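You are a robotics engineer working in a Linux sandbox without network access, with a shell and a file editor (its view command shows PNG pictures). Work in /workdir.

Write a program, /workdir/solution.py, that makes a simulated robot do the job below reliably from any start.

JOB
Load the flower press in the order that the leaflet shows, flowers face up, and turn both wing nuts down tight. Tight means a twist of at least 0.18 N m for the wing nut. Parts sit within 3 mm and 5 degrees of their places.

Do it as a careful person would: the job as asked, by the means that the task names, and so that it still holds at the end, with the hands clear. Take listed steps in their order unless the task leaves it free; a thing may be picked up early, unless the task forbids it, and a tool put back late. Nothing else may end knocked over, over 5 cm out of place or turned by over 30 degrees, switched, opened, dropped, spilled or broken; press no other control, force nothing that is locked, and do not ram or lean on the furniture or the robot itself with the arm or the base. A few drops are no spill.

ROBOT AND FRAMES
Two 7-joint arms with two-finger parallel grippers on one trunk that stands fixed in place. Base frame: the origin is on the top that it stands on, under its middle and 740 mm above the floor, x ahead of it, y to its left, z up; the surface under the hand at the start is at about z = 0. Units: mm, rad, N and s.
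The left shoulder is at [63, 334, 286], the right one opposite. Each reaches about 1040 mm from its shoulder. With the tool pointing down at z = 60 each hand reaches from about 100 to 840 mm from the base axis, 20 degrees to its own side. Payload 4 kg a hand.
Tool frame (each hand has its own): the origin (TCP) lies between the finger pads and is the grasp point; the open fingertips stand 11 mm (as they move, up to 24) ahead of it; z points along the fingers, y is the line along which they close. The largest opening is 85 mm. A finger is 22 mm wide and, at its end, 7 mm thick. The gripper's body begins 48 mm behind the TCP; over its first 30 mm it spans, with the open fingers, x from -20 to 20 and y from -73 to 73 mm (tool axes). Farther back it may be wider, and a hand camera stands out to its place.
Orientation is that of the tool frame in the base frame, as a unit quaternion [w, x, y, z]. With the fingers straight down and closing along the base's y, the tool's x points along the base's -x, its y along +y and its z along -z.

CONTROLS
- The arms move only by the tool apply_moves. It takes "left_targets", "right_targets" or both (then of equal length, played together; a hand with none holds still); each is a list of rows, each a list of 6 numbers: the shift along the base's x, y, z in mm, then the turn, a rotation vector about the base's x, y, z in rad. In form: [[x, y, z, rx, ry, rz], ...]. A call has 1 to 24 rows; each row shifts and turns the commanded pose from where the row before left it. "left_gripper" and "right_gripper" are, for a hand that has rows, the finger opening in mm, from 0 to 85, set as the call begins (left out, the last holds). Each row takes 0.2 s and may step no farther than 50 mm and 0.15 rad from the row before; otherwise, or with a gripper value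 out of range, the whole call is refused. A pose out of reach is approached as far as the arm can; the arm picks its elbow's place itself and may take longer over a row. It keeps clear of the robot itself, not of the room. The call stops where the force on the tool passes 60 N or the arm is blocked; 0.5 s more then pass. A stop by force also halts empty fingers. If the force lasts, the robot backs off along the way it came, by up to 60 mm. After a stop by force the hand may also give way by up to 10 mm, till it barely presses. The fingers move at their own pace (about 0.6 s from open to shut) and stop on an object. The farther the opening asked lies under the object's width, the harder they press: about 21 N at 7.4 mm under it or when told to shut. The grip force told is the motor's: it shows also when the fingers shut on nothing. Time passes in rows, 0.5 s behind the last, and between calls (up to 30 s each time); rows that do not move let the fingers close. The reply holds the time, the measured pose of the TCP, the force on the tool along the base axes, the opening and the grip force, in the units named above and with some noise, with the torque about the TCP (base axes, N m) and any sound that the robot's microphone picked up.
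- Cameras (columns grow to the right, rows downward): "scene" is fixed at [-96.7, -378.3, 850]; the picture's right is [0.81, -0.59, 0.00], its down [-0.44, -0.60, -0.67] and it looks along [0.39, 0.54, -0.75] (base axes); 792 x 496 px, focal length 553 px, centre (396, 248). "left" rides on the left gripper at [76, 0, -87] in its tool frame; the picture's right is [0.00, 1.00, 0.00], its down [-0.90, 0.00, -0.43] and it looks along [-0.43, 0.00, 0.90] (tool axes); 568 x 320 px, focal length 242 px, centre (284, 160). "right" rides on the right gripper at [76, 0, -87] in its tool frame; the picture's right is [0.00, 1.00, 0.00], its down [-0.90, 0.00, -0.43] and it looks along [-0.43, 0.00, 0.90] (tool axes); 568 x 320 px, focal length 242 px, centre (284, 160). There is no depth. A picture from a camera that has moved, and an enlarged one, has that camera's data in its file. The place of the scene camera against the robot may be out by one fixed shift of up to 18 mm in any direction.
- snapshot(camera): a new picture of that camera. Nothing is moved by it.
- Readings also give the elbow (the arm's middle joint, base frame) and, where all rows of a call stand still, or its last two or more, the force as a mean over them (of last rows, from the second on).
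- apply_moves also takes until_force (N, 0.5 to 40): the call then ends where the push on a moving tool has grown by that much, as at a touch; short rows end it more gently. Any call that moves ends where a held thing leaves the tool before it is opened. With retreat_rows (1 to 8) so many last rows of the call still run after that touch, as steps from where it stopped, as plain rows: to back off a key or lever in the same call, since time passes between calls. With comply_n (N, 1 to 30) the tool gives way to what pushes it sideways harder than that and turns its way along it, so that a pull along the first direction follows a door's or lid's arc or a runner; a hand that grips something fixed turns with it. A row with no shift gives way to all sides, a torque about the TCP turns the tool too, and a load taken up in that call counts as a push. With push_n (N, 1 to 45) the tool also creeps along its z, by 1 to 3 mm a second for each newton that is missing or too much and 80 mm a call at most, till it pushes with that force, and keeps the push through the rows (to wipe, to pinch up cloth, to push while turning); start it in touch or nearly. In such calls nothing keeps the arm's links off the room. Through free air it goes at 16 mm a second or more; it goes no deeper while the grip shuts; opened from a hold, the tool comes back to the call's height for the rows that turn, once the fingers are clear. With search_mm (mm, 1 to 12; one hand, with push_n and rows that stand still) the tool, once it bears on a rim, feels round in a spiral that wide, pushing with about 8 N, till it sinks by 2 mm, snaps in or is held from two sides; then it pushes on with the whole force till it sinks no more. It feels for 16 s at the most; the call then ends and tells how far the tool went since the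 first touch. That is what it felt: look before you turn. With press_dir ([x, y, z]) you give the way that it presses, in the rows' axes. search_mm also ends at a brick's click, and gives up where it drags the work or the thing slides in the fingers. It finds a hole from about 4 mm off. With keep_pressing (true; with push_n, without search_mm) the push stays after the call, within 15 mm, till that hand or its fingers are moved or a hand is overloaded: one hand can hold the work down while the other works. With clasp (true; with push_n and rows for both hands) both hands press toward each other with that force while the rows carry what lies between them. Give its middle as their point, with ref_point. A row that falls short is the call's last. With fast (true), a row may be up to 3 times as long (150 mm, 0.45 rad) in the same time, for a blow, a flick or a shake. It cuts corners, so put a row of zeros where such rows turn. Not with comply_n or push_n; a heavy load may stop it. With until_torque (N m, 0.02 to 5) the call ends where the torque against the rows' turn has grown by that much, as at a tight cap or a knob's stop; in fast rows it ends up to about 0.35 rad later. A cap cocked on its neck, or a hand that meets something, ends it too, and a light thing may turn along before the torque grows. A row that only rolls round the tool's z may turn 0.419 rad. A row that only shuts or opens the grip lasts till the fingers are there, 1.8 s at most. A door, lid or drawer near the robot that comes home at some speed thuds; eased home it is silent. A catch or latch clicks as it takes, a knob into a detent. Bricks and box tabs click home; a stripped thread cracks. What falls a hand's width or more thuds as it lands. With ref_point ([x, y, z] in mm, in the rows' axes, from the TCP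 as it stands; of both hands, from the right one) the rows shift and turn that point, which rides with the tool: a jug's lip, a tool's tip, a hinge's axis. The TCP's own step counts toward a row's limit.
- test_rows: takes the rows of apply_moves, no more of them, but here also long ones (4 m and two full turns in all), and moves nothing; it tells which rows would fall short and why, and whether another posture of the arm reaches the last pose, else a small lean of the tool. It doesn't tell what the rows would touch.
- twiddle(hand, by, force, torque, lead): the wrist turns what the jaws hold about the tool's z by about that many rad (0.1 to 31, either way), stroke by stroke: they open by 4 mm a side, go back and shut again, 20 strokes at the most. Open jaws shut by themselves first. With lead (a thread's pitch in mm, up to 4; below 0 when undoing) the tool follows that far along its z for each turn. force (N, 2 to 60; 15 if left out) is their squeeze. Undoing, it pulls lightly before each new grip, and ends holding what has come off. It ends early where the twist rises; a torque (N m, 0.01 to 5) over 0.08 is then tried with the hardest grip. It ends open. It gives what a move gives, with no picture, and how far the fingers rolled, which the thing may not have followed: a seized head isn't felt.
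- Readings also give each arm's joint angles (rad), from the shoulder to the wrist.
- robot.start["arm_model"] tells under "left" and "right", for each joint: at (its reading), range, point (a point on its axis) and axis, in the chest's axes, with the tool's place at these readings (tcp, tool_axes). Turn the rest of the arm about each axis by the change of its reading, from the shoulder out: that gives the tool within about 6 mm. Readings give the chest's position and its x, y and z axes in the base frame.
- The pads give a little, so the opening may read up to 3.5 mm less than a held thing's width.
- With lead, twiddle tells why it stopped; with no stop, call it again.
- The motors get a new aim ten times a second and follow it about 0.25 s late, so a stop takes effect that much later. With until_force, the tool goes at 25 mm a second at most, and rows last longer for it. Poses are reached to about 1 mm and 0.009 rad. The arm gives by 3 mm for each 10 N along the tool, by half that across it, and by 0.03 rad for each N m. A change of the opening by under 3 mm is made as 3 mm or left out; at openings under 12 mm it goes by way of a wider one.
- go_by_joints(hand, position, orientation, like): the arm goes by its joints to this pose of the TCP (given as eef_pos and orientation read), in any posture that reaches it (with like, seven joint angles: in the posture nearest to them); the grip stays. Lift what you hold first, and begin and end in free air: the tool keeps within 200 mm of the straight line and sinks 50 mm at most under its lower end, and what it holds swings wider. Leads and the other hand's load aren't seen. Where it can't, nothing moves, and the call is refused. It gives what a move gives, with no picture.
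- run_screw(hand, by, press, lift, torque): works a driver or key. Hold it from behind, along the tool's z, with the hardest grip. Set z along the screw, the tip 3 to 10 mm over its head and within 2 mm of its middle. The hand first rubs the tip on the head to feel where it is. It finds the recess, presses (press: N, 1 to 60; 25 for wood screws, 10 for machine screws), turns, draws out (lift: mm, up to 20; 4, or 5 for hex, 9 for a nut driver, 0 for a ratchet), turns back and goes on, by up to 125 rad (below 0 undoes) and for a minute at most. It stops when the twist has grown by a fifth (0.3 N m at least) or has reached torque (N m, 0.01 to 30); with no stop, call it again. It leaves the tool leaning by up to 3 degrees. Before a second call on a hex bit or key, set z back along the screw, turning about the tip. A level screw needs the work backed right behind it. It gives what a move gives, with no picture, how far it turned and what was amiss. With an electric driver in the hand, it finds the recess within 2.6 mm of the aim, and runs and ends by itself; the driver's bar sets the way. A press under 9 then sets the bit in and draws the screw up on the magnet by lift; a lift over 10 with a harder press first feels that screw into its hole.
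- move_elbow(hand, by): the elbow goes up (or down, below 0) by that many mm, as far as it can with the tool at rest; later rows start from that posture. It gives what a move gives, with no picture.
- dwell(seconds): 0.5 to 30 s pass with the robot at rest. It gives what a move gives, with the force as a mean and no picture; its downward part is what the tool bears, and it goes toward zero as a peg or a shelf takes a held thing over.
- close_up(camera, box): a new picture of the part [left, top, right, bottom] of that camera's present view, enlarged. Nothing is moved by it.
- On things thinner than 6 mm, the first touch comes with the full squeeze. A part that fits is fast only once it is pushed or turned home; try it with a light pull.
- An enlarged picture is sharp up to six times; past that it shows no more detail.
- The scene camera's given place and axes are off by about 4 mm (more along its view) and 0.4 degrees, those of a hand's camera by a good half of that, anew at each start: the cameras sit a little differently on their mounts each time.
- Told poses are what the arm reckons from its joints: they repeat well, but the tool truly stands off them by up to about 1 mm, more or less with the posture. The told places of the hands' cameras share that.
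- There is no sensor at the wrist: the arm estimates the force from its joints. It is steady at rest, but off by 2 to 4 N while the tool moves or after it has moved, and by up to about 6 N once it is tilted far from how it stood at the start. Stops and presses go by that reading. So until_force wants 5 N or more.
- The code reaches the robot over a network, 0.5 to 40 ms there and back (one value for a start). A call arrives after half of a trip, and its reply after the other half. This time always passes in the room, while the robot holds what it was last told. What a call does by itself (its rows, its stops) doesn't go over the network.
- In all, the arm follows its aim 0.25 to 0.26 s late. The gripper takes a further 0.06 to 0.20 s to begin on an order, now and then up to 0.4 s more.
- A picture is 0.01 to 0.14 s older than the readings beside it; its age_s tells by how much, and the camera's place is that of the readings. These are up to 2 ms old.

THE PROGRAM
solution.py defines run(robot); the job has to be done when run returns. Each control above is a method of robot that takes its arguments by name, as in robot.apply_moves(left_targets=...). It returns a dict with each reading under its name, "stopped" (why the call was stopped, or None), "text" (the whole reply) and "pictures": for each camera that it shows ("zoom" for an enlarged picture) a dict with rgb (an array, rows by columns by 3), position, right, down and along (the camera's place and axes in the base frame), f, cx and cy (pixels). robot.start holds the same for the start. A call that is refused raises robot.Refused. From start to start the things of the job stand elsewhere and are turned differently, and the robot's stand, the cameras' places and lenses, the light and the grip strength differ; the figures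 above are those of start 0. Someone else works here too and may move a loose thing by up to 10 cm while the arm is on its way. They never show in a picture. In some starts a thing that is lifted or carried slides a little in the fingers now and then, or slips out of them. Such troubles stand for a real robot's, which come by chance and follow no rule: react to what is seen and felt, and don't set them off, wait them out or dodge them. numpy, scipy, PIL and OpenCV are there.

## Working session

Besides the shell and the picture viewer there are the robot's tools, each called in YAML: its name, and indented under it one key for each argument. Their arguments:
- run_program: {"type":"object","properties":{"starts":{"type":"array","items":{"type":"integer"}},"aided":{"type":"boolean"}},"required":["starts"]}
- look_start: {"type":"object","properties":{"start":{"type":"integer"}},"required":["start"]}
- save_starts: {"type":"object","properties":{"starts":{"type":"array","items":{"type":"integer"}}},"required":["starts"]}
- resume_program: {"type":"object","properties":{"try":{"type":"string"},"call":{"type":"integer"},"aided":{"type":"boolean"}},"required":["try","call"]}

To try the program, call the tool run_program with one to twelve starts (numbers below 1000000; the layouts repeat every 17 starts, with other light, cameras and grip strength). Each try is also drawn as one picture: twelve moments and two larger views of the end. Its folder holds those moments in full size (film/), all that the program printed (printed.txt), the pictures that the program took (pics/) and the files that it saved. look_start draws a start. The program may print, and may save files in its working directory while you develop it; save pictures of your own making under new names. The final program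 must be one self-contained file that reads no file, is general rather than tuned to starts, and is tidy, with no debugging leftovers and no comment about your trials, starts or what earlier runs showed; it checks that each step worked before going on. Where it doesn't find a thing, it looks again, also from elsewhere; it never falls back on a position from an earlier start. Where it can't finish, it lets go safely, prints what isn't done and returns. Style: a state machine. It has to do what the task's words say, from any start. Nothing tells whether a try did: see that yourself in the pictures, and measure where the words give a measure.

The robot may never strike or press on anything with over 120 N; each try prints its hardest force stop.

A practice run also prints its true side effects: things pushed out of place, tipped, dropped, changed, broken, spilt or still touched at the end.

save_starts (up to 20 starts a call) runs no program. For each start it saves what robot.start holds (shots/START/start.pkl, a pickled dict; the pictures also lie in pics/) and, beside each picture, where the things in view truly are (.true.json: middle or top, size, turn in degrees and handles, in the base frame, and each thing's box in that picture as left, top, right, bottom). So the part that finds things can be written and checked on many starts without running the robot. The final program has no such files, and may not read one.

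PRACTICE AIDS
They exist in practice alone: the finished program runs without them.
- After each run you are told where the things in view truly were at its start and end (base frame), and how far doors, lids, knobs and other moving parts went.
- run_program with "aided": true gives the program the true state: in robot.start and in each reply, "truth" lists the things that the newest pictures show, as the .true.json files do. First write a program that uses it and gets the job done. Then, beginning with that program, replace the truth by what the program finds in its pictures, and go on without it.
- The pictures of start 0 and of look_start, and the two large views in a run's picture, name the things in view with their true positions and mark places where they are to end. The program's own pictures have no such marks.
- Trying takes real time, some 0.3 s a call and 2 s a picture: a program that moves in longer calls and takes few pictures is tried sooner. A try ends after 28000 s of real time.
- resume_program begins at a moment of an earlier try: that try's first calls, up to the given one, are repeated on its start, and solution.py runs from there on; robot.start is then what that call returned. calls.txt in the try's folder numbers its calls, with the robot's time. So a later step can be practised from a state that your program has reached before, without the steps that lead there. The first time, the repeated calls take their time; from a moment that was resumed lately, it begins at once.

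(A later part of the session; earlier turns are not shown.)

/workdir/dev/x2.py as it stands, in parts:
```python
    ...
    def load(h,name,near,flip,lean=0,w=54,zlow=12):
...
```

```bash
cd /workdir && ls -la . dev runs && cat dev/p1_base.py
```

```text
.:
total 44
drwxr-xr-x  8 agent agent 4096 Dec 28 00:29 .
drwxr-xr-x 22 root  root  4096 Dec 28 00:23 ..
drwxr-xr-x  2 agent agent 4096 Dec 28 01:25 dev
drwxr-xr-x  2 agent agent 4096 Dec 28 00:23 pics
drwxr-xr-x 11 agent agent 4096 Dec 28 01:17 runs
drwxr-xr-x 25 agent agent 4096 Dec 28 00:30 shots
-rw-r--r--  1 agent agent 4797 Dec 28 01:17 solution.py
drwxr-xr-x  3 agent agent 4096 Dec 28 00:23 start0
drwxr-xr-x  2 agent agent 4096 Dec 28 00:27 w

dev:
total 72
drwxr-xr-x 2 agent agent  4096 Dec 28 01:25 .
drwxr-xr-x 8 agent agent  4096 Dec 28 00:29 ..
-rw-r--r-- 1 agent agent   828 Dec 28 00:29 kin0.py
-rw-r--r-- 1 agent agent   149 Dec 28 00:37 last.sh
-rw-r--r-- 1 agent agent   896 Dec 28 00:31 mast.py
-rw-r--r-- 1 agent agent   601 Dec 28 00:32 mont.py
-rw-r--r-- 1 agent agent  2442 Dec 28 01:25 p1_base.py
-rw-r--r-- 1 agent agent 12770 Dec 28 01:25 p2_arms.py
-rw-r--r-- 1 agent agent  1139 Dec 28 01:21 rect.py
-rw-r--r-- 1 agent agent   606 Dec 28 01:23 t1.py
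-rw-r--r-- 1 agent agent   771 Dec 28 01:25 t2.py
-rw-r--r-- 1 agent agent  1358 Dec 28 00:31 x1.py
-rw-r--r-- 1 agent agent  1819 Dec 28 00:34 x2.py
-rw-r--r-- 1 agent agent  1164 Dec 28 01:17 x3.py
-rw-r--r-- 1 agent agent  3633 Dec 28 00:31 x_base.py

runs:
total 44
drwxr-xr-x 11 agent agent 4096 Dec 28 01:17 .
drwxr-xr-x  8 agent agent 4096 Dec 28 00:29 ..
drwxr-xr-x  4 agent agent 4096 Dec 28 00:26 002_start0
drwxr-xr-x  3 agent agent 4096 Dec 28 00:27 003_start15
drwxr-xr-x  4 agent agent 4096 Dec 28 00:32 005_start0
drwxr-xr-x  4 agent agent 4096 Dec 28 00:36 006_start11
drwxr-xr-x  4 agent agent 4096 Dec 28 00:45 007_start11
drwxr-xr-x  4 agent agent 4096 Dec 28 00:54 008_start11
drwxr-xr-x  4 agent agent 4096 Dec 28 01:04 009_start11
drwxr-xr-x  4 agent agent 4096 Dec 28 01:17 010_start11
drwxr-xr-x  4 agent agent 4096 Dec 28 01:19 011_start11
"""Load a flower press in the leaflet's order and tighten its two wing nuts.

The file has five parts: the kit's measures, the arms, the pictures, finding things, and the
state machine that does the job. Lengths are in mm, angles in rad, poses are 4 x 4 matrices.
"""
import itertools
from dataclasses import dataclass, field

import cv2
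import numpy as np
from scipy.spatial.transform import Rotation


# ---------------------------------------------------------------------------------------------
# Rigid frames
# ---------------------------------------------------------------------------------------------

DOWN = np.diag([1.0, -1.0, -1.0, 1.0])


def shift(x, y, z):
    pose = np.eye(4)
    pose[:3, 3] = x, y, z
    return pose


def turn(x, y, z):
    pose = np.eye(4)
    pose[:3, :3] = cv2.Rodrigues(np.array([x, y, z], float))[0]
    return pose


def nudge(step):
    """The pose of six numbers: a shift, then a rotation vector."""
    return shift(*step[:3]) @ turn(*step[3:])


def inverse(pose):
    result = np.eye(4)
    result[:3, :3] = pose[:3, :3].T
    result[:3, 3] = -pose[:3, :3].T @ pose[:3, 3]
    return result


def apply(pose, points):
    return np.asarray(points, float) @ pose[:3, :3].T + pose[:3, 3]


def difference(goal, start):
    """The shift and the rotation vector, in base axes, that lead from one pose to another."""
    spin = Rotation.from_matrix(goal[:3, :3] @ start[:3, :3].T).as_rotvec()
    return np.r_[goal[:3, 3] - start[:3, 3], spin]


def moved(pose, step):
    """The pose shifted and turned, in base axes, about its own origin."""
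    result = turn(*step[3:]) @ pose
    result[:3, 3] = pose[:3, 3] + step[:3]
    return result


def raised(pose, height):
    return shift(0, 0, height) @ pose


def wrap(angle, period=2 * np.pi):
    return (angle + period / 2) % period - period / 2


def heading(pose):
    return np.arctan2(pose[1, 0] - pose[0, 1] * np.sign(pose[2, 2]),
                      pose[0, 0] + pose[1, 1] * np.sign(pose[2, 2]))


def tilt(pose):
    return np.arccos(np.clip(pose[2, 2], -1, 1))


def flat_pose(x, y, z, yaw):
    return shift(x, y, z) @ turn(0, 0, yaw)


def tool_pose(x, y, z, yaw, lean=0.0):
    """Fingers down, the camera's side toward yaw; a positive lean lifts the camera."""
    return flat_pose(x, y, z, yaw) @ DOWN @ turn(0, lean, 0)


class Trouble(Exception):
    """A step did not work, and the state machine has to look at things anew."""
```

```bash
cd /workdir && cat dev/p2_arms.py && cat dev/x_base.py
```

```text
# ---------------------------------------------------------------------------------------------
# The arms
# ---------------------------------------------------------------------------------------------

SIDES = ("left", "right")
FULL_OPENING = 85.0
FINGER_HALF_WIDTH = 11.0
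ROW_SHIFT, ROW_TURN, ROW_ROLL, ROWS_PER_CALL = 42.0, 0.14, 0.4, 24
STILL = [0.0] * 6
TOUCH_FORCE = 6.0

# The hand camera's nominal place on the tool; its axes are the picture's right, down and along.
CAMERA_MOUNT = np.array([[0.0, -0.9021, -0.4314, 76.0],
                         [1.0, 0.0, 0.0, 0.0],
                         [0.0, -0.4314, 0.9021, -87.0],
                         [0.0, 0.0, 0.0, 1.0]])

# Where a hand waits, out of the other's way, with its camera over its half of the table.
WAITING = {"left": tool_pose(310, 400, 450, 1.75, 0.15), "right": tool_pose(330, -260, 450, -1.4, 0.2)}


def fingertip(opening):
    """How far the fingertips stand ahead of the TCP; they swing on links of 57 mm."""
    return np.sqrt(57.15 ** 2 - (opening / 2 - 5.2) ** 2) - 32.3


def capsule(start, end, radius, count):
    """Balls (x, y, z, radius) along a line."""
    return np.c_[np.linspace(start, end, count), np.full(count, float(radius))]


def gap(balls, others):
    if not len(balls) or not len(others):
        return np.inf
    distance = np.linalg.norm(balls[:, None, :3] - others[None, :, :3], axis=2)
    return (distance - balls[:, None, 3] - others[None, :, 3]).min()


def hand_balls(opening):
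    """The fingers, the gripper, the hand camera and the wrist's housing, in the tool frame."""
    balls = [(0, 0, -68, 36), (0, 0, -105, 42), (0, 0, -145, 42), (84, 0, -102, 26),
             (56, 24, -165, 27), (56, -24, -165, 27)]
    for side in (-1, 1):
        balls += [(0, side * (opening / 2 + 8), 0, 13), (0, side * (opening / 2.4 + 18), -28, 19),
                  (0, side * (opening / 5 + 34), -58, 22)]
    return np.array(balls, float)


MAST = np.vstack([capsule((-8, 0, 5), (-8, 0, 40), 52, 2), capsule((-90, 0, 105), (55, 0, 105), 31, 6),
                  capsule((0, 0, 115), (-190, 0, 900), 22, 22)])


class Arm:
    """One arm: what it can reach, and the moves that it makes."""

    def __init__(self, rig, side):
        self.rig, self.side = rig, side
        model = rig.robot.start["arm_model"][side]
        points = np.array(model["point"]) + rig.reading["chest position"]
        self.sign = -np.sign(model["axis"][0][2])
        self.shoulder = np.r_[points[0, :2], points[1, 2]]
        self.upper = np.linalg.norm(points[3] - points[1])
        self.fore = np.linalg.norm(points[5] - points[3])
        self.wrist_to_tool = np.linalg.norm(np.subtract(model["tcp"], model["point"][5]))
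        self.column = capsule(self.shoulder * [1, 1, 0.1], self.shoulder, 48, 7)
        self.mount = CAMERA_MOUNT
        self.calibrated = False
        self.load = np.zeros((0, 4))

    @property
    def other(self):
        return self.rig.arms[SIDES[self.side == "left"]]

    def read(self, name):
        return self.rig.reading[f"{self.side}_{name}"]

    @property
    def pose(self):
        pose = shift(*self.read("eef_pos"))
        pose[:3, :3] = Rotation.from_quat(np.roll(self.read("orientation"), -1)).as_matrix()
        return pose

    @property
    def opening(self):
        return self.read("opening")

    # What is in reach

    def wrist(self, pose):
        return pose[:3, 3] - pose[:3, 2] * self.wrist_to_tool

    def posture(self, pose):
        """The joint angles and the elbow's place for a pose, with the elbow up."""
        way = self.wrist(pose) - self.shoulder
        bearing, out = np.arctan2(way[1], way[0]), np.hypot(way[0], way[1])
        bend = np.arccos(np.clip((way @ way - self.upper ** 2 - self.fore ** 2) / (2 * self.upper * self.fore), -1, 1))
        lift = np.arctan2(out, way[2]) - np.arctan2(self.fore * np.sin(bend), self.upper + self.fore * np.cos(bend))
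        rest = (turn(0, -lift - bend, 0) @ turn(0, 0, -bearing) @ pose)[:3, :3] * [-1, -1, 1]
        joints = np.array([-self.sign * bearing, lift, 0.0, bend, self.sign * np.arctan2(rest[1, 2], rest[0, 2]),
                           tilt(rest), self.sign * np.arctan2(rest[2, 1], -rest[2, 0])])
        elbow = self.shoulder + self.upper * np.r_[np.sin(lift) * np.array([np.cos(bearing), np.sin(bearing)]),
                                                   np.cos(lift)]
        return joints, elbow

    def limbs(self, pose, elbow):
        wrist = self.wrist(pose)
        return np.vstack([capsule(self.shoulder, elbow, 48, 8), capsule(elbow, wrist, 46, 6),
                          capsule(wrist, apply(pose, (0, 0, -150)), 42, 4)])

    @staticmethod
    def hand(pose, opening, load):
        balls = np.vstack([hand_balls(opening), load])
        return np.c_[apply(pose, balls[:, :3]), balls[:, 3]]

    def body(self):
        """Balls that cover the arm as it stands now."""
        pose = self.pose
        return np.vstack([self.column, self.limbs(pose, np.array(self.read("elbow"))),
                          self.hand(pose, self.opening, self.load)])

    def waiting_body(self):
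        pose = WAITING[self.side]
        return np.vstack([self.column, self.limbs(pose, self.posture(pose)[1]),
                          self.hand(pose, FULL_OPENING, self.load)])

    def strain(self, pose, opening=60.0, load=None):
        """Near 0 for an easy pose; it passes 1 where joints run out or the arm comes too close to something."""
        joints, elbow = self.posture(pose)
        limbs = self.limbs(pose, elbow)
        hand = self.hand(pose, opening, self.load if load is None else load)
        fixed = np.vstack([MAST, self.rig.furniture, self.other.waiting_body()])
        room = min(gap(np.vstack([limbs[2:], hand]), fixed), gap(hand, np.vstack([self.column, limbs[:6]])))
        height = (hand[:6, 2] - hand[:6, 3]).min()
        shares = [(abs(joints[0]) - 1.9) / 0.7, (joints[3] - 2.25) / 0.23, (0.9 - joints[3]) / 0.5,
                  (abs(joints[4]) - 0.8) / 0.9, (0.45 - joints[5]) / 0.33, (joints[5] - 1.8) / 0.19,
                  (abs(joints[6]) - 2.4) / 0.52, (30 - room) / 32, (55 - height) / 30]
        return float(np.sum(np.maximum(shares, 0) ** 2))

    # Moves

    def command(self, rows, opening=None, **options):
        """Play rows, in as many calls as they need. Returns why they stopped, or None."""
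        if opening is not None:
            options[f"{self.side}_gripper"] = float(opening)
        for first in range(0, len(rows), ROWS_PER_CALL):
            chunk = [[float(value) for value in row] for row in rows[first:first + ROWS_PER_CALL]]
            reply = self.rig.call("apply_moves", **{f"{self.side}_targets": chunk}, **options)
            if reply["stopped"]:
                return reply["stopped"]
        return None

    def line(self, goal, pace=ROW_SHIFT, opening=None, **options):
        step = difference(goal, self.pose)
        count = int(np.ceil(max(np.linalg.norm(step[:3]) / pace, np.linalg.norm(step[3:]) / ROW_TURN, 1)))
        return self.command([step / count] * count, opening, **options)

    def error(self, goal):
        """How far the tool is off a pose, with a turn counted as the shift it makes 100 mm away."""
        step = difference(goal, self.pose)
        return np.hypot(np.linalg.norm(step[:3]), 100 * np.linalg.norm(step[3:]))

    def reach(self, goal, pace=ROW_SHIFT, opening=None, within=6.0):
        """A straight move through free air that has to arrive, corrected until it is close enough."""
        for _ in range(4):
            stopped = self.line(goal, pace, opening)
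            if stopped:
                raise Trouble(f"the {self.side} hand was stopped: {stopped}")
            if self.error(goal) < within:
                return
        if self.error(goal) > max(within, 2.5):
            raise Trouble(f"the {self.side} hand falls short by {self.error(goal):.0f} mm")

    def feel_down_to(self, goal):
        """Go slowly toward a pose until something is touched. Returns the height still missing."""
        self.line(goal, pace=5.0, until_force=TOUCH_FORCE)
        return self.pose[2, 3] - goal[2, 3]

    def set_fingers(self, opening):
        self.command([STILL], opening)
        return self.opening

    def rise_to(self, height):
        pose = self.pose
        if pose[2, 3] < height - 3:
            self.line(raised(pose, height - pose[2, 3]), pace=25.0)

    def sweep(self, start, goal, bulge, hump):
        """Poses that swing the wrist round the shoulder, and never roll the last joint through its stop."""
        def spread(pose):
            way = self.wrist(pose) - self.shoulder
            bearing, yaw = np.arctan2(way[1], way[0]), heading(pose)
            lean = difference(inverse(tool_pose(0, 0, 0, yaw)) @ pose, np.eye(4))[3:]
            return np.r_[bearing, np.hypot(way[0], way[1]), pose[2, 3], wrap(yaw - bearing), lean]

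        def gather(share):
            bearing, out, height, roll, *lean = first + share * (last - first)
            arc = np.sin(np.pi * share)
            pose = tool_pose(0, 0, 0, bearing + roll) @ turn(*lean)
            pose[:2, 3] = (self.shoulder[:2] + (out + bulge * arc) * np.array([np.cos(bearing), np.sin(bearing)])
                           + pose[:2, 2] * self.wrist_to_tool)
            pose[2, 3] = height + hump * arc
            return pose

        first, last = spread(start), spread(goal)
        if abs(first[3]) > 2.2:
            first[3] = wrap(first[3] - (side := -self.sign * np.sign(self.read("joint angles")[6]) * np.pi)) + side
        for count in itertools.count(1):
            poses = [gather(share) for share in np.linspace(0, 1, count + 1)]
            steps = np.array([difference(b, a) for a, b in zip(poses, poses[1:])])
            if (np.linalg.norm(steps[:, :3], axis=1).max() < ROW_SHIFT
                    and np.linalg.norm(steps[:, 3:], axis=1).max() < ROW_TURN):
                return poses, steps

    def clear_way(self, steps):
        """Ask the robot whether it can follow these rows."""
        stride = int(np.ceil(len(steps) / ROWS_PER_CALL))
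        poses = list(itertools.accumulate(steps, moved, initial=self.pose))
        poses = poses[:-1:stride] + poses[-1:]
        rows = [difference(b, a).tolist() for a, b in zip(poses, poses[1:])]
        return "fall short" not in self.rig.call("test_rows", **{f"{self.side}_targets": rows})["text"]

    def go_by_joints(self, goal):
        quaternion = np.roll(Rotation.from_matrix(goal[:3, :3]).as_quat(), 1)
        try:
            self.rig.call("go_by_joints", hand=self.side, position=goal[:3, 3].tolist(),
                          orientation=quaternion.tolist(), like=self.posture(goal)[0].tolist())
        except self.rig.robot.Refused as refusal:
            raise Trouble(f"the {self.side} hand has no way there: {refusal}") from None

    def travel(self, goal, opening=None):
        """Go to a pose above the things on the table, by the easiest of a few arcs."""
        start, ways = self.pose, []
        for bulge, hump in ((0, 0), (0, 70), (70, 0), (70, 70), (-70, 70), (0, 170), (120, 170)):
            poses, steps = self.sweep(start, goal, bulge, hump)
            worst = max(self.strain(pose, self.opening) for pose in poses[1:])
            ways.append((worst + (abs(bulge) + hump) / 500, steps))
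            if worst < self.strain(goal, self.opening) + 0.3:
                break
        for _, steps in sorted(ways, key=lambda way: way[0])[:3]:
            if self.clear_way(steps):
                stopped = self.command(steps, opening)
                if stopped:
                    raise Trouble(f"the {self.side} hand was stopped: {stopped}")
                break
        if self.error(goal) > 15:
            self.rise_to(220)
            self.go_by_joints(raised(goal, max(0, 220 - goal[2, 3])))
        if self.error(goal) > 6:
            self.reach(goal, opening=opening)

    def withdraw(self):
        """Go to the waiting place, with the elbow up."""
        goal = WAITING[self.side]
        if self.error(goal) > 10:
            self.rise_to(130)
            self.travel(goal, None if len(self.load) else FULL_OPENING)
        if np.linalg.norm(self.posture(goal)[1] - self.read("elbow")) > 45:
            self.go_by_joints(goal)


class Rig:
    """The robot, its newest readings, and what stands in the arms' way."""

    def __init__(self, robot):
        self.robot = robot
        self.reading = robot.start
        self.furniture = np.zeros((0, 4))
        self.arms = {side: Arm(self, side) for side in SIDES}

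    def call(self, control, **arguments):
        reply = getattr(self.robot, control)(**arguments)
        if "clock" in reply:
            self.reading = reply
        return reply

import numpy as np, time, pickle, json
from scipy.spatial.transform import Rotation
np.set_printoptions(precision=2,suppress=True,linewidth=200)
def rot(v): return Rotation.from_rotvec(v).as_matrix()
def rotvec(R): return Rotation.from_matrix(R).as_rotvec()
def rz(a): return rot([0,0,a])
def from_quat(q): return Rotation.from_quat([q[1],q[2],q[3],q[0]]).as_matrix()
def to_quat(R):
    x,y,z,w=Rotation.from_matrix(R).as_quat(); return [float(w),float(x),float(y),float(z)]
def down(yaw,lean=0.):
    """tool x along yaw"""
    return rz(yaw)@np.diag([1.,-1,-1])@rot([0,lean,0])
def planar(hand,p,R):
    s=1 if hand=='left' else -1
    w=p-R[:,2]*309.6-np.array([60,330*s,285.8])
    az=np.arctan2(w[1],w[0]); r=np.hypot(w[0],w[1]); d=np.linalg.norm(w)
    a,b=420.8,314.3
    q4=np.arccos(np.clip((d*d-a*a-b*b)/(2*a*b),-1,1))
    q2=np.arctan2(r,w[2])-np.arctan2(b*np.sin(q4),a+b*np.cos(q4))
    W=(rz(az)@rot([0,q2+q4,0])).T@R@np.diag([-1.,-1,1])
    e=Rotation.from_matrix(W).as_euler('ZYZ')
    if abs(e[0])>np.pi/2: e=np.array([e[0]-np.pi*np.sign(e[0]),-e[1],e[2]-np.pi*np.sign(e[2])])
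    return np.array([-s*az,q2,0,q4,s*e[0],e[1],s*e[2]])
class X:
    def __init__(s,robot): s.robot=robot; s.r=robot.start; s.truth=robot.start.get('truth'); s.pics=[]
    def take(s,r):
        if 'clock' in r: s.r=r
        if r.get('truth'): s.truth=r['truth']
        return r
    def pose(s,h): return np.array(s.r[h+'_eef_pos']),from_quat(s.r[h+'_orientation'])
    def show(s,h,tag=''):
        r=s.r; print(tag,'t',r['clock'],h,r[h+'_eef_pos'],r[h+'_orientation'],'F',r[h+'_wrist_force'],'M',r[h+'_moment'],'op',r[h+'_opening'],r[h+'_grip_force'],'q',r[h+'_joint angles'],'STOP '+str(r['stopped']) if r['stopped'] else '')
    def extra(s):
        print('    |',[l for l in s.r['text'].split('\n') if not l.startswith(('left_','right_','chest','clock')) and 'joints allow' not in l])
    def rows(s,h,p,R,step=40,turn=.14):
        p0,R0=s.pose(h); d=np.array(p)-p0; v=rotvec(R@R0.T)
        n=int(max(1,np.ceil(np.linalg.norm(d)/step),np.ceil(np.linalg.norm(v)/turn)))
        return [[float(x) for x in np.r_[d,v]/n]]*n
    def go(s,h,p,R=None,step=40,grip=None,**k):
        if R is None: R=s.pose(h)[1]
        rows=s.rows(h,p,R,step)
        if grip is not None: k[h+'_gripper']=grip
        while rows:
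            s.take(s.robot.apply_moves(**{h+'_targets':rows[:24]},**k)); rows=rows[24:]
            if s.r['stopped']: break
    def grip(s,h,w): s.take(s.robot.apply_moves(**{h+'_targets':[[0]*6],h+'_gripper':w}))
    def joints(s,h,p,R):
        q=planar(h,np.array(p,float),R)
        try:
            s.take(s.robot.go_by_joints(hand=h,position=[float(x) for x in p],orientation=to_quat(R),like=[float(x) for x in q])); s.show(h,'J want %s'%q); return True
        except s.robot.Refused as e: print('refused',p,q,e); return False
    def test(s,h,p,R):
        p0,R0=s.pose(h)
        return s.robot.test_rows(**{h+'_targets':[[float(x) for x in np.r_[np.array(p)-p0,rotvec(R@R0.T)]]]})['text']
    def snap(s,c,box=None):
        r=s.take(s.robot.snapshot(camera=c) if box is None else s.robot.close_up(camera=c,box=[int(b) for b in box]))
        p=list(r['pictures'].values())[0]; p['cam']=c; p['state']={k:v for k,v in s.r.items() if k not in('pictures','arm_model')}; p['truth']=s.truth
        s.pics.append(p); return p
    def save(s): pickle.dump(s.pics,open('pics.pkl','wb'))
    def thing(s,name,near=None,src=None):
        c=[t for t in (src or s.robot.start['truth']) if t['name']==name]
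        if near is not None: c.sort(key=lambda t:np.hypot(*(np.array(t['centre'][:2])-near)))
        return c[0]
```

```bash
cd /workdir && cat dev/x1.py dev/x2.py dev/x3.py dev/rect.py dev/mont.py dev/last.sh dev/t2.py; ls shots/0 shots/0/pics; python3 -c "
import json
d=json.load(open('shots/11/pics/'+sorted(__import__('os').listdir('shots/11/pics'))[-1]))
print(json.dumps(d)[:3500])"
```

```text
def run(robot):
    x=X(robot); t0=time.time()
    x.joints('right',[330,-250,250],down(np.pi/2))
    x.joints('left',[330,380,250],down(-np.pi/2))
    x.snap('left');x.snap('right');x.snap('scene')
    for p in ([330,330,250],[300,200,200],[200,100,200],[350,450,200],[330,380,150]):
        x.go('left',p);x.show('left')
    t=x.thing('violet blotter'); c=np.array(t['centre']); yaw=np.radians(t['yaw'])
    u=np.array([np.cos(yaw),np.sin(yaw),0])
    for lean in (-.9,-.7,-.5,.5,.7,.9):
        for off in (0,70):
            R=down(yaw,lean); p=c+[0,0,12]-u*off*np.sign(R[:,2]@u)
            print(lean,off,planar('left',p,R),x.test('left',p,R))
    x.go('left',[420,480,250]);x.show('left')
    x.go('right',[330,100,200]);x.show('right')
    for lean in (-.5,-.3,0,.3,.5):
        R=down(yaw+np.pi,lean); p=c+[0,0,12]
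        print(lean,planar('right',p,R),x.test('right',p,R))
    t=x.thing('press base'); c=np.array(t['centre']); yaw=np.radians(t['yaw'])
    x.go('right',[c[0],c[1],150],down(yaw));x.show('right')
    x.snap('right')
    x.go('right',[c[0],c[1],85],down(yaw));x.show('right')
    x.snap('right'); x.snap('right',[224,20,344,88])
    x.grip('right',54);x.show('right');x.snap('right')
    x.grip('right',16);x.show('right');x.snap('right')
    x.grip('right',0);x.show('right');x.snap('right')
    x.save()
    print(time.time()-t0)
def tip(w): return 11+np.sqrt(57.15**2-(w/2-5.2)**2)-43.3
def run(robot):
    x=X(robot)
    PARK={'left':([250,620,350],down(-np.pi/2+.6)),'right':([320,-400,350],down(np.pi/2))}
    x.joints('right',*PARK['right'])
    x.joints('left',[400,380,300],down(-np.pi/2))
    x.go('left',*PARK['left'])
    b=x.thing('press base'); bc=np.array(b['centre']); by=np.radians(b['yaw'])
    top=14
    def load(h,name,near,flip,lean=0,w=54,zlow=12):
        nonlocal top
        t=x.thing(name,near); c=np.array(t['centre']); yaw=np.radians(t['yaw'])
        if np.sin(yaw)*flip<0: yaw+=np.pi
        R=down(yaw,lean)
        p=np.array([c[0],c[1],zlow-4+11*np.sin(abs(lean))])-R[:,2]*tip(w)
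        x.go(h,p+[0,0,130],R,grip=68); x.snap(h)
        x.go(h,p+[0,0,30],R); x.go(h,p,R,step=10); x.show(h,'at '+name)
        x.grip(h,0); x.show(h,'grip'); x.extra()
        x.go(h,p+[0,0,120],R,step=20); x.show(h,'lift'); x.snap(h)
        y2=by if np.sin(by)*flip>0 else by+np.pi
        R2=down(y2,lean); q=np.array([bc[0],bc[1],p[2]-zlow+59+8])+(R2[:,2]*0)
        q[:2]-=(R2[:,2]*tip(w))[:2]
        x.go(h,q+[0,0,60],R2); x.go(h,q,R2); x.go(h,q,R2); x.show(h,'hover'); x.snap(h)
        x.go(h,q-[0,0,8+59-top-2],R2,step=5,until_force=6); x.show(h,'down'); x.extra(); x.snap(h)
        x.grip(h,68); x.go(h,q+[0,0,80],R2); x.snap(h); print([t for t in x.truth if t['name'] in(name,'press base')])
        top+=4
    load('right','vent card',[400,-200],1)
    load('right','violet blotter',None,1,lean=.4)
    x.go('right',*PARK['right'])
    load('left','felt pad',None,-1)
    x.go('left',*PARK['left'])
    load('right','daisy blotter',None,1)
    x.go('right',*PARK['right'])
    load('left','vent card',[300,400],-1)
    x.go('left',*PARK['left'])
    load('right','top board',None,1,w=58)
    x.snap('scene')
    x.save()
def run(robot):
    x=X(robot); h='right'; t0=time.time()
    def S(tag):
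        r=x.r; p,R=x.pose(h); print(tag,'%.0f'%(time.time()-t0),r['clock'],p,'yaw %.1f'%np.degrees(np.arctan2(R[1,0],R[0,0])),'F',r[h+'_wrist_force'],'M',r[h+'_moment'][2],r[h+'_opening'],r[h+'_grip_force'],r[h+'_joint angles'][6],[l[:60] for l in r['text'].split('\n') if not l.startswith(('left_','right_','chest','clock')) and 'joints allow' not in l])
    def T(): print('   ',[(t['name'][:5],t['centre'],t['yaw'],t['foot_top_z']) for t in x.truth if t['name'][:3] in('win','pre') and t['centre'][2]>20])
    p0,R0=x.pose(h)
    for s in range(5):
        x.grip(h,0); S('grip')
        for k in range(3):
            x.take(robot.apply_moves(right_targets=[[0,0,0,0,0,-np.pi/9]]*3,push_n=20)); S('turn %d'%k)
            if x.r[h+'_moment'][2]>.25: break
        x.take(robot.dwell(seconds=1)); S('dwell')
        if x.r[h+'_moment'][2]>.2: x.snap(h,[184,130,384,242]); T(); break
        z=x.pose(h)[0][2]
        x.grip(h,46); x.snap(h,[184,130,384,242]); T()
        x.take(robot.apply_moves(right_targets=[[0,0,0,0,0,np.pi/8]]*8))
        x.go(h,[p0[0],p0[1],z+1],R0)
    x.save()
import cv2,numpy as np,pickle
def proj(p,X):
    d=X-p['position']
    return np.stack([d@p['right'],d@p['down']],-1)/(d@p['along'])[...,None]*p['f']+[p['cx'],p['cy']]
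ims=[]
for i in (5,10,16,2,4,14):
    s=pickle.load(open(f'shots/{i}/start.pkl','rb'))
    xs=np.arange(900,-150,-2.5);ys=np.arange(700,-700,-2.5)
    X=np.stack(list(np.meshgrid(xs,ys,indexing='ij'))+[np.zeros((len(xs),len(ys)))],-1)
    p=s['pictures']['scene']; u=proj(p,X).astype('f4'); im=cv2.remap(p['rgb'][:,:,::-1].copy(),u[...,0],u[...,1],cv2.INTER_LINEAR)
    p=s['pictures']['right']; u=proj(p,X).astype('f4'); im2=cv2.remap(p['rgb'][:,:,::-1].copy(),u[...,0],u[...,1],cv2.INTER_LINEAR)
    m=(im2.max(2)>70)&(X[...,1]<-150); im[m]=im2[m]
    for x in range(0,900,200): cv2.line(im,(0,int((900-x)/2.5)),(999,int((900-x)/2.5)),(0,255,255),1); cv2.putText(im,str(x),(0,int((900-x)/2.5)),0,.4,(0,0,255))
    for y in range(-600,700,200): cv2.line(im,(int((700-y)/2.5),0),(int((700-y)/2.5),999),(0,255,255),1); cv2.putText(im,str(y),(int((700-y)/2.5),12),0,.4,(0,0,255))
    ims.append(im)
cv2.imwrite('w/a.png',np.vstack([np.hstack(ims[:3]),np.hstack(ims[3:])]))
import sys,cv2,numpy as np,glob
# mont.py out cols width files...
out,cols,w=sys.argv[1],int(sys.argv[2]),int(sys.argv[3])
h=int(w*320/568); ims=[]
for f in sys.argv[4:]:
    im=cv2.imread(f); k=min(w/im.shape[1],h/im.shape[0]); im=cv2.resize(im,None,fx=k,fy=k,interpolation=cv2.INTER_AREA if k<1 else cv2.INTER_CUBIC)
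    c=np.zeros((h,w,3),np.uint8); c[:im.shape[0],:im.shape[1]]=im[:h,:w]
    cv2.putText(c,f.split('/')[-1][:-4],(4,14),0,.5,(0,0,255),1); ims.append(c)
while len(ims)%cols: ims.append(ims[0]*0)
cv2.imwrite(out,np.vstack([np.hstack(ims[i:i+cols]) for i in range(0,len(ims),cols)]))
R=$(ls -d runs/* | tail -1); echo $R; cut -c1-400 $R/printed.txt
python3 dev/mont.py w/a.png ${1:-4} ${2:-400} $(ls $R/pics/*.png | grep -v '/000_')
exec(open('dev/p1_base.py').read()+open('dev/p2_arms.py').read())
import pickle,types,time
np.set_printoptions(precision=2,suppress=True,linewidth=200)
for i in range(0,17,2):
    s=pickle.load(open(f'shots/{i}/start.pkl','rb'))
    rig=Rig(types.SimpleNamespace(start=s))
    for h,a in rig.arms.items():
        t=time.time();poses,steps=a.sweep(a.pose,WAITING[h],0,0)
        print(i,h,a.read('joint angles'),a.posture(a.pose)[0],len(steps),np.array([a.posture(p)[0][6] for p in poses[::4]]),np.abs(difference(poses[0],a.pose)).max()<1e-6, '%.2f'%(time.time()-t))
for h,a in rig.arms.items(): print(a.posture(WAITING[h]),a.strain(WAITING[h]))
print(rig.arms['left'].posture(tool_pose(330,380,250,-np.pi/2)), rig.arms['right'].posture(tool_pose(330,-250,250,np.pi/2)))
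shots/0:
pics
start.pkl

shots/0/pics:
000_left.json
000_left.png
000_left.true.json
000_right.json
000_right.png
000_right.true.json
000_scene.json
000_scene.png
000_scene.true.json
{"time_s": 0.0, "things": [{"name": "press base", "centre": [299.0, -19.0, 30.0], "size": [204.0, 80.0, 59.0], "yaw": -65.0, "tilt": 0, "foot_top_z": [0.0, 59.0], "box": [335, 246, 479, 313]}, {"name": "vent card", "centre": [406.0, -274.0, 14.0], "size": [190.0, 54.0, 4.0], "yaw": -76.0, "tilt": 0, "foot_top_z": [12.0, 16.0], "box": [528, 244, 659, 291]}, {"name": "violet blotter", "centre": [215.0, 222.0, 14.0], "size": [190.0, 54.0, 4.0], "yaw": -63.0, "tilt": 0, "foot_top_z": [12.0, 16.0], "box": [167, 253, 299, 305]}, {"name": "felt pad", "centre": [373.0, 301.0, 14.0], "size": [190.0, 54.0, 4.0], "yaw": -63.0, "tilt": 0, "foot_top_z": [12.0, 16.0], "box": [164, 146, 289, 193]}, {"name": "daisy blotter", "centre": [320.0, -296.0, 14.0], "size": [190.0, 54.0, 4.0], "yaw": -76.0, "tilt": 0, "foot_top_z": [12.0, 16.0], "box": [526, 302, 660, 351]}, {"name": "vent card", "centre": [294.0, 261.0, 14.0], "size": [190.0, 54.0, 4.0], "yaw": -63.0, "tilt": 0, "foot_top_z": [12.0, 16.0], "box": [165, 198, 294, 247]}, {"name": "top board", "centre": [491.0, -253.0, 29.0], "size": [204.0, 58.0, 34.0], "yaw": -76.0, "tilt": 0, "foot_top_z": [12.0, 46.0], "box": [525, 186, 664, 236]}, {"name": "wing nut", "centre": [174.0, 127.0, 11.0], "size": [39.0, 21.0, 21.0], "yaw": 102.0, "tilt": 0, "foot_top_z": [0.0, 21.0], "box": [268, 320, 296, 335]}, {"name": "wing nut", "centre": [156.0, -65.0, 11.0], "size": [39.0, 21.0, 21.0], "yaw": -50.0, "tilt": 0, "foot_top_z": [0.0, 21.0], "box": [391, 376, 418, 391]}, {"name": "flower press leaflet", "centre": [615.0, 58.0, 133.0], "size": [420.0, 193.0, 265.0], "yaw":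 -79.0, "tilt": 0, "foot_top_z": [0.0, 265.0], "box": [281, 0, 591, 158]}, {"name": "slatted rest", "centre": [406.0, -274.0, 6.0], "size": [112.0, 250.0, 12.0], "yaw": -76.0, "tilt": 0, "foot_top_z": [0.0, 12.0], "box": [551, 187, 632, 357]}, {"name": "slatted rest", "centre": [294.0, 261.0, 6.0], "size": [112.0, 250.0, 12.0], "yaw": -63.0, "tilt": 0, "foot_top_z": [0.0, 12.0], "box": [190, 145, 274, 310]}]}
```

View /workdir/start0/pics/000_scene.png

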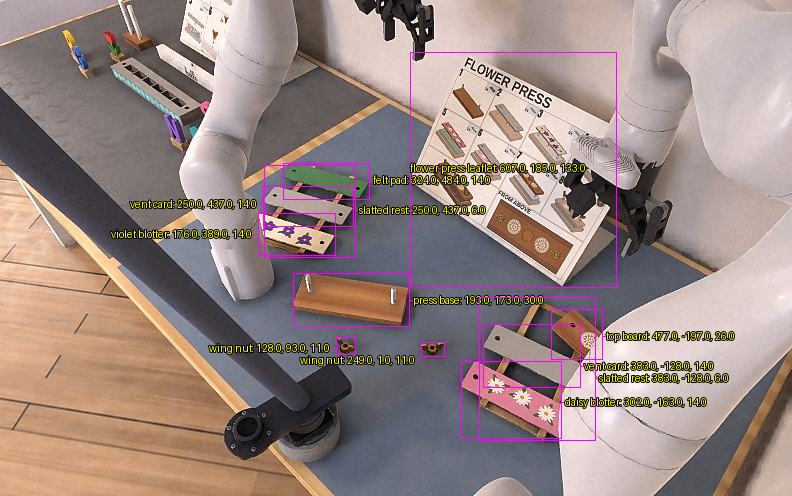

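```bash
cd /workdir && python3 - <<'E'
import json,glob,numpy as np
for i in range(17):
    T=[]
    for f in sorted(glob.glob(f'shots/{i}/pics/*.true.json')):
        for t in json.load(open(f))['things']:
            if not any(u['name']==t['name'] and u['centre']==t['centre'] for u in T): T.append(t)
    b=[t for t in T if t['name']=='top board']; v=[t for t in T if t['name']=='vent card' and t['centre'][1]<0]
    p=[t for t in T if t['name']=='press base'][0]
    n=[t['centre'][:2] for t in T if t['name']=='wing nut']
    if not b or not v: print(i,'missing',p['centre'],n); continue
    b=b[0];v=v[0]
    a=np.radians(v['yaw']);u=np.array([np.cos(a),np.sin(a)]);w=np.array([-u[1],u[0]])
    d=np.array(b['centre'][:2])-v['centre'][:2]; da=np.radians(b['yaw']-v['yaw'])
    gaps=[abs(d@w+np.tan(da)*(s-d@u))-27-29/np.cos(da) for s in(-60,-25,0,25,60)]
    print(i,'along %.0f'%(d@u),'dyaw',b['yaw']-v['yaw'],'tilt',b['tilt'],b['foot_top_z'],np.round(gaps),'base',p['centre'][:2],p['yaw'],n)
E
python3 dev/mont.py w/a.png 3 520 $(ls runs/006_start11/pics/*.png | grep -v /000_ | sed -n '1,9p;26,28p')
```

```text
0 along 100 dyaw -20.0 tilt 5 [0.0, 51.0] [60. 47. 38. 29. 16.] base [193.0, 173.0] 134.0 [[128.0, 93.0], [249.0, 1.0]]
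1 along 55 dyaw 20.0 tilt 11 [0.0, 56.0] [31. 44. 53. 62. 75.] base [341.0, 76.0] -79.0 [[179.0, 150.0], [277.0, -60.0]]
2 along 5 dyaw 214.0 tilt 5 [0.0, 50.0] [100. 124. 141. 157. 181.] base [341.0, 146.0] -79.0 [[182.0, 83.0], [214.0, -16.0]]
3 along 91 dyaw 151.0 tilt 5 [0.0, 52.0] [186. 166. 153. 139. 119.] base [328.0, 64.0] -85.0 [[143.0, 146.0], [125.0, -65.0]]
4 along -28 dyaw 194.0 tilt 0 [12.0, 46.0] [ 71.  80.  86.  92. 101.] base [377.0, -30.0] -79.0 [[230.0, -144.0], [296.0, -221.0]]
5 along 81 dyaw 194.0 tilt 5 [0.0, 53.0] [100. 109. 115. 121. 130.] base [323.0, 128.0] -81.0 [[184.0, 194.0], [172.0, 102.0]]
6 along 74 dyaw 178.0 tilt 6 [0.0, 55.0] [89. 88. 87. 86. 85.] base [341.0, 76.0] -79.0 [[177.0, 121.0], [202.0, -9.0]]
7 along 1 dyaw 43.0 tilt 8 [0.0, 57.0] [  4.  37.  60.  83. 116.] base [341.0, 76.0] -79.0 [[182.0, 152.0], [211.0, -46.0]]
8 along 31 dyaw 174.0 tilt 0 [12.0, 46.0] [114. 110. 107. 105. 101.] base [377.0, -30.0] -79.0 [[266.0, -133.0], [202.0, 38.0]]
9 along 74 dyaw -8.0 tilt 6 [0.0, 55.0] [32. 27. 23. 20. 15.] base [341.0, 76.0] -79.0 [[216.0, -63.0], [160.0, -36.0]]
10 along 2 dyaw -5.0 tilt 0 [12.0, 46.0] [24. 21. 19. 17. 14.] base [341.0, 146.0] -79.0 [[146.0, -15.0], [127.0, 187.0]]
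11 along 0 dyaw 0.0 tilt 0 [12.0, 46.0] [32. 32. 32. 32. 32.] base [299.0, -19.0] -65.0 [[174.0, 127.0], [156.0, -65.0]]
12 along 82 dyaw 72.0 tilt 8 [0.0, 50.0] [182.  74.  -3. -80. -54.] base [341.0, 146.0] -79.0 [[182.0, 66.0], [121.0, 46.0]]
13 along 96 dyaw 7.0 tilt 5 [0.0, 51.0] [15. 19. 22. 25. 29.] base [341.0, 76.0] -79.0 [[185.0, 222.0], [125.0, 79.0]]
14 along 20 dyaw 179.0 tilt 0 [12.0, 46.0] [72. 71. 70. 70. 69.] base [341.0, 146.0] -79.0 [[173.0, 74.0], [238.0, 32.0]]
15 along -4 dyaw 168.0 tilt 0 [12.0, 46.0] [92. 85. 80. 74. 67.] base [124.0, 59.0] -41.0 [[204.0, 125.0], [264.0, 60.0]]
16 along 28 dyaw 39.0 tilt 9 [0.0, 56.0] [-6. 23. 43. 63. 91.] base [333.0, 142.0] -84.0 [[192.0, -44.0], [147.0, 133.0]]
```

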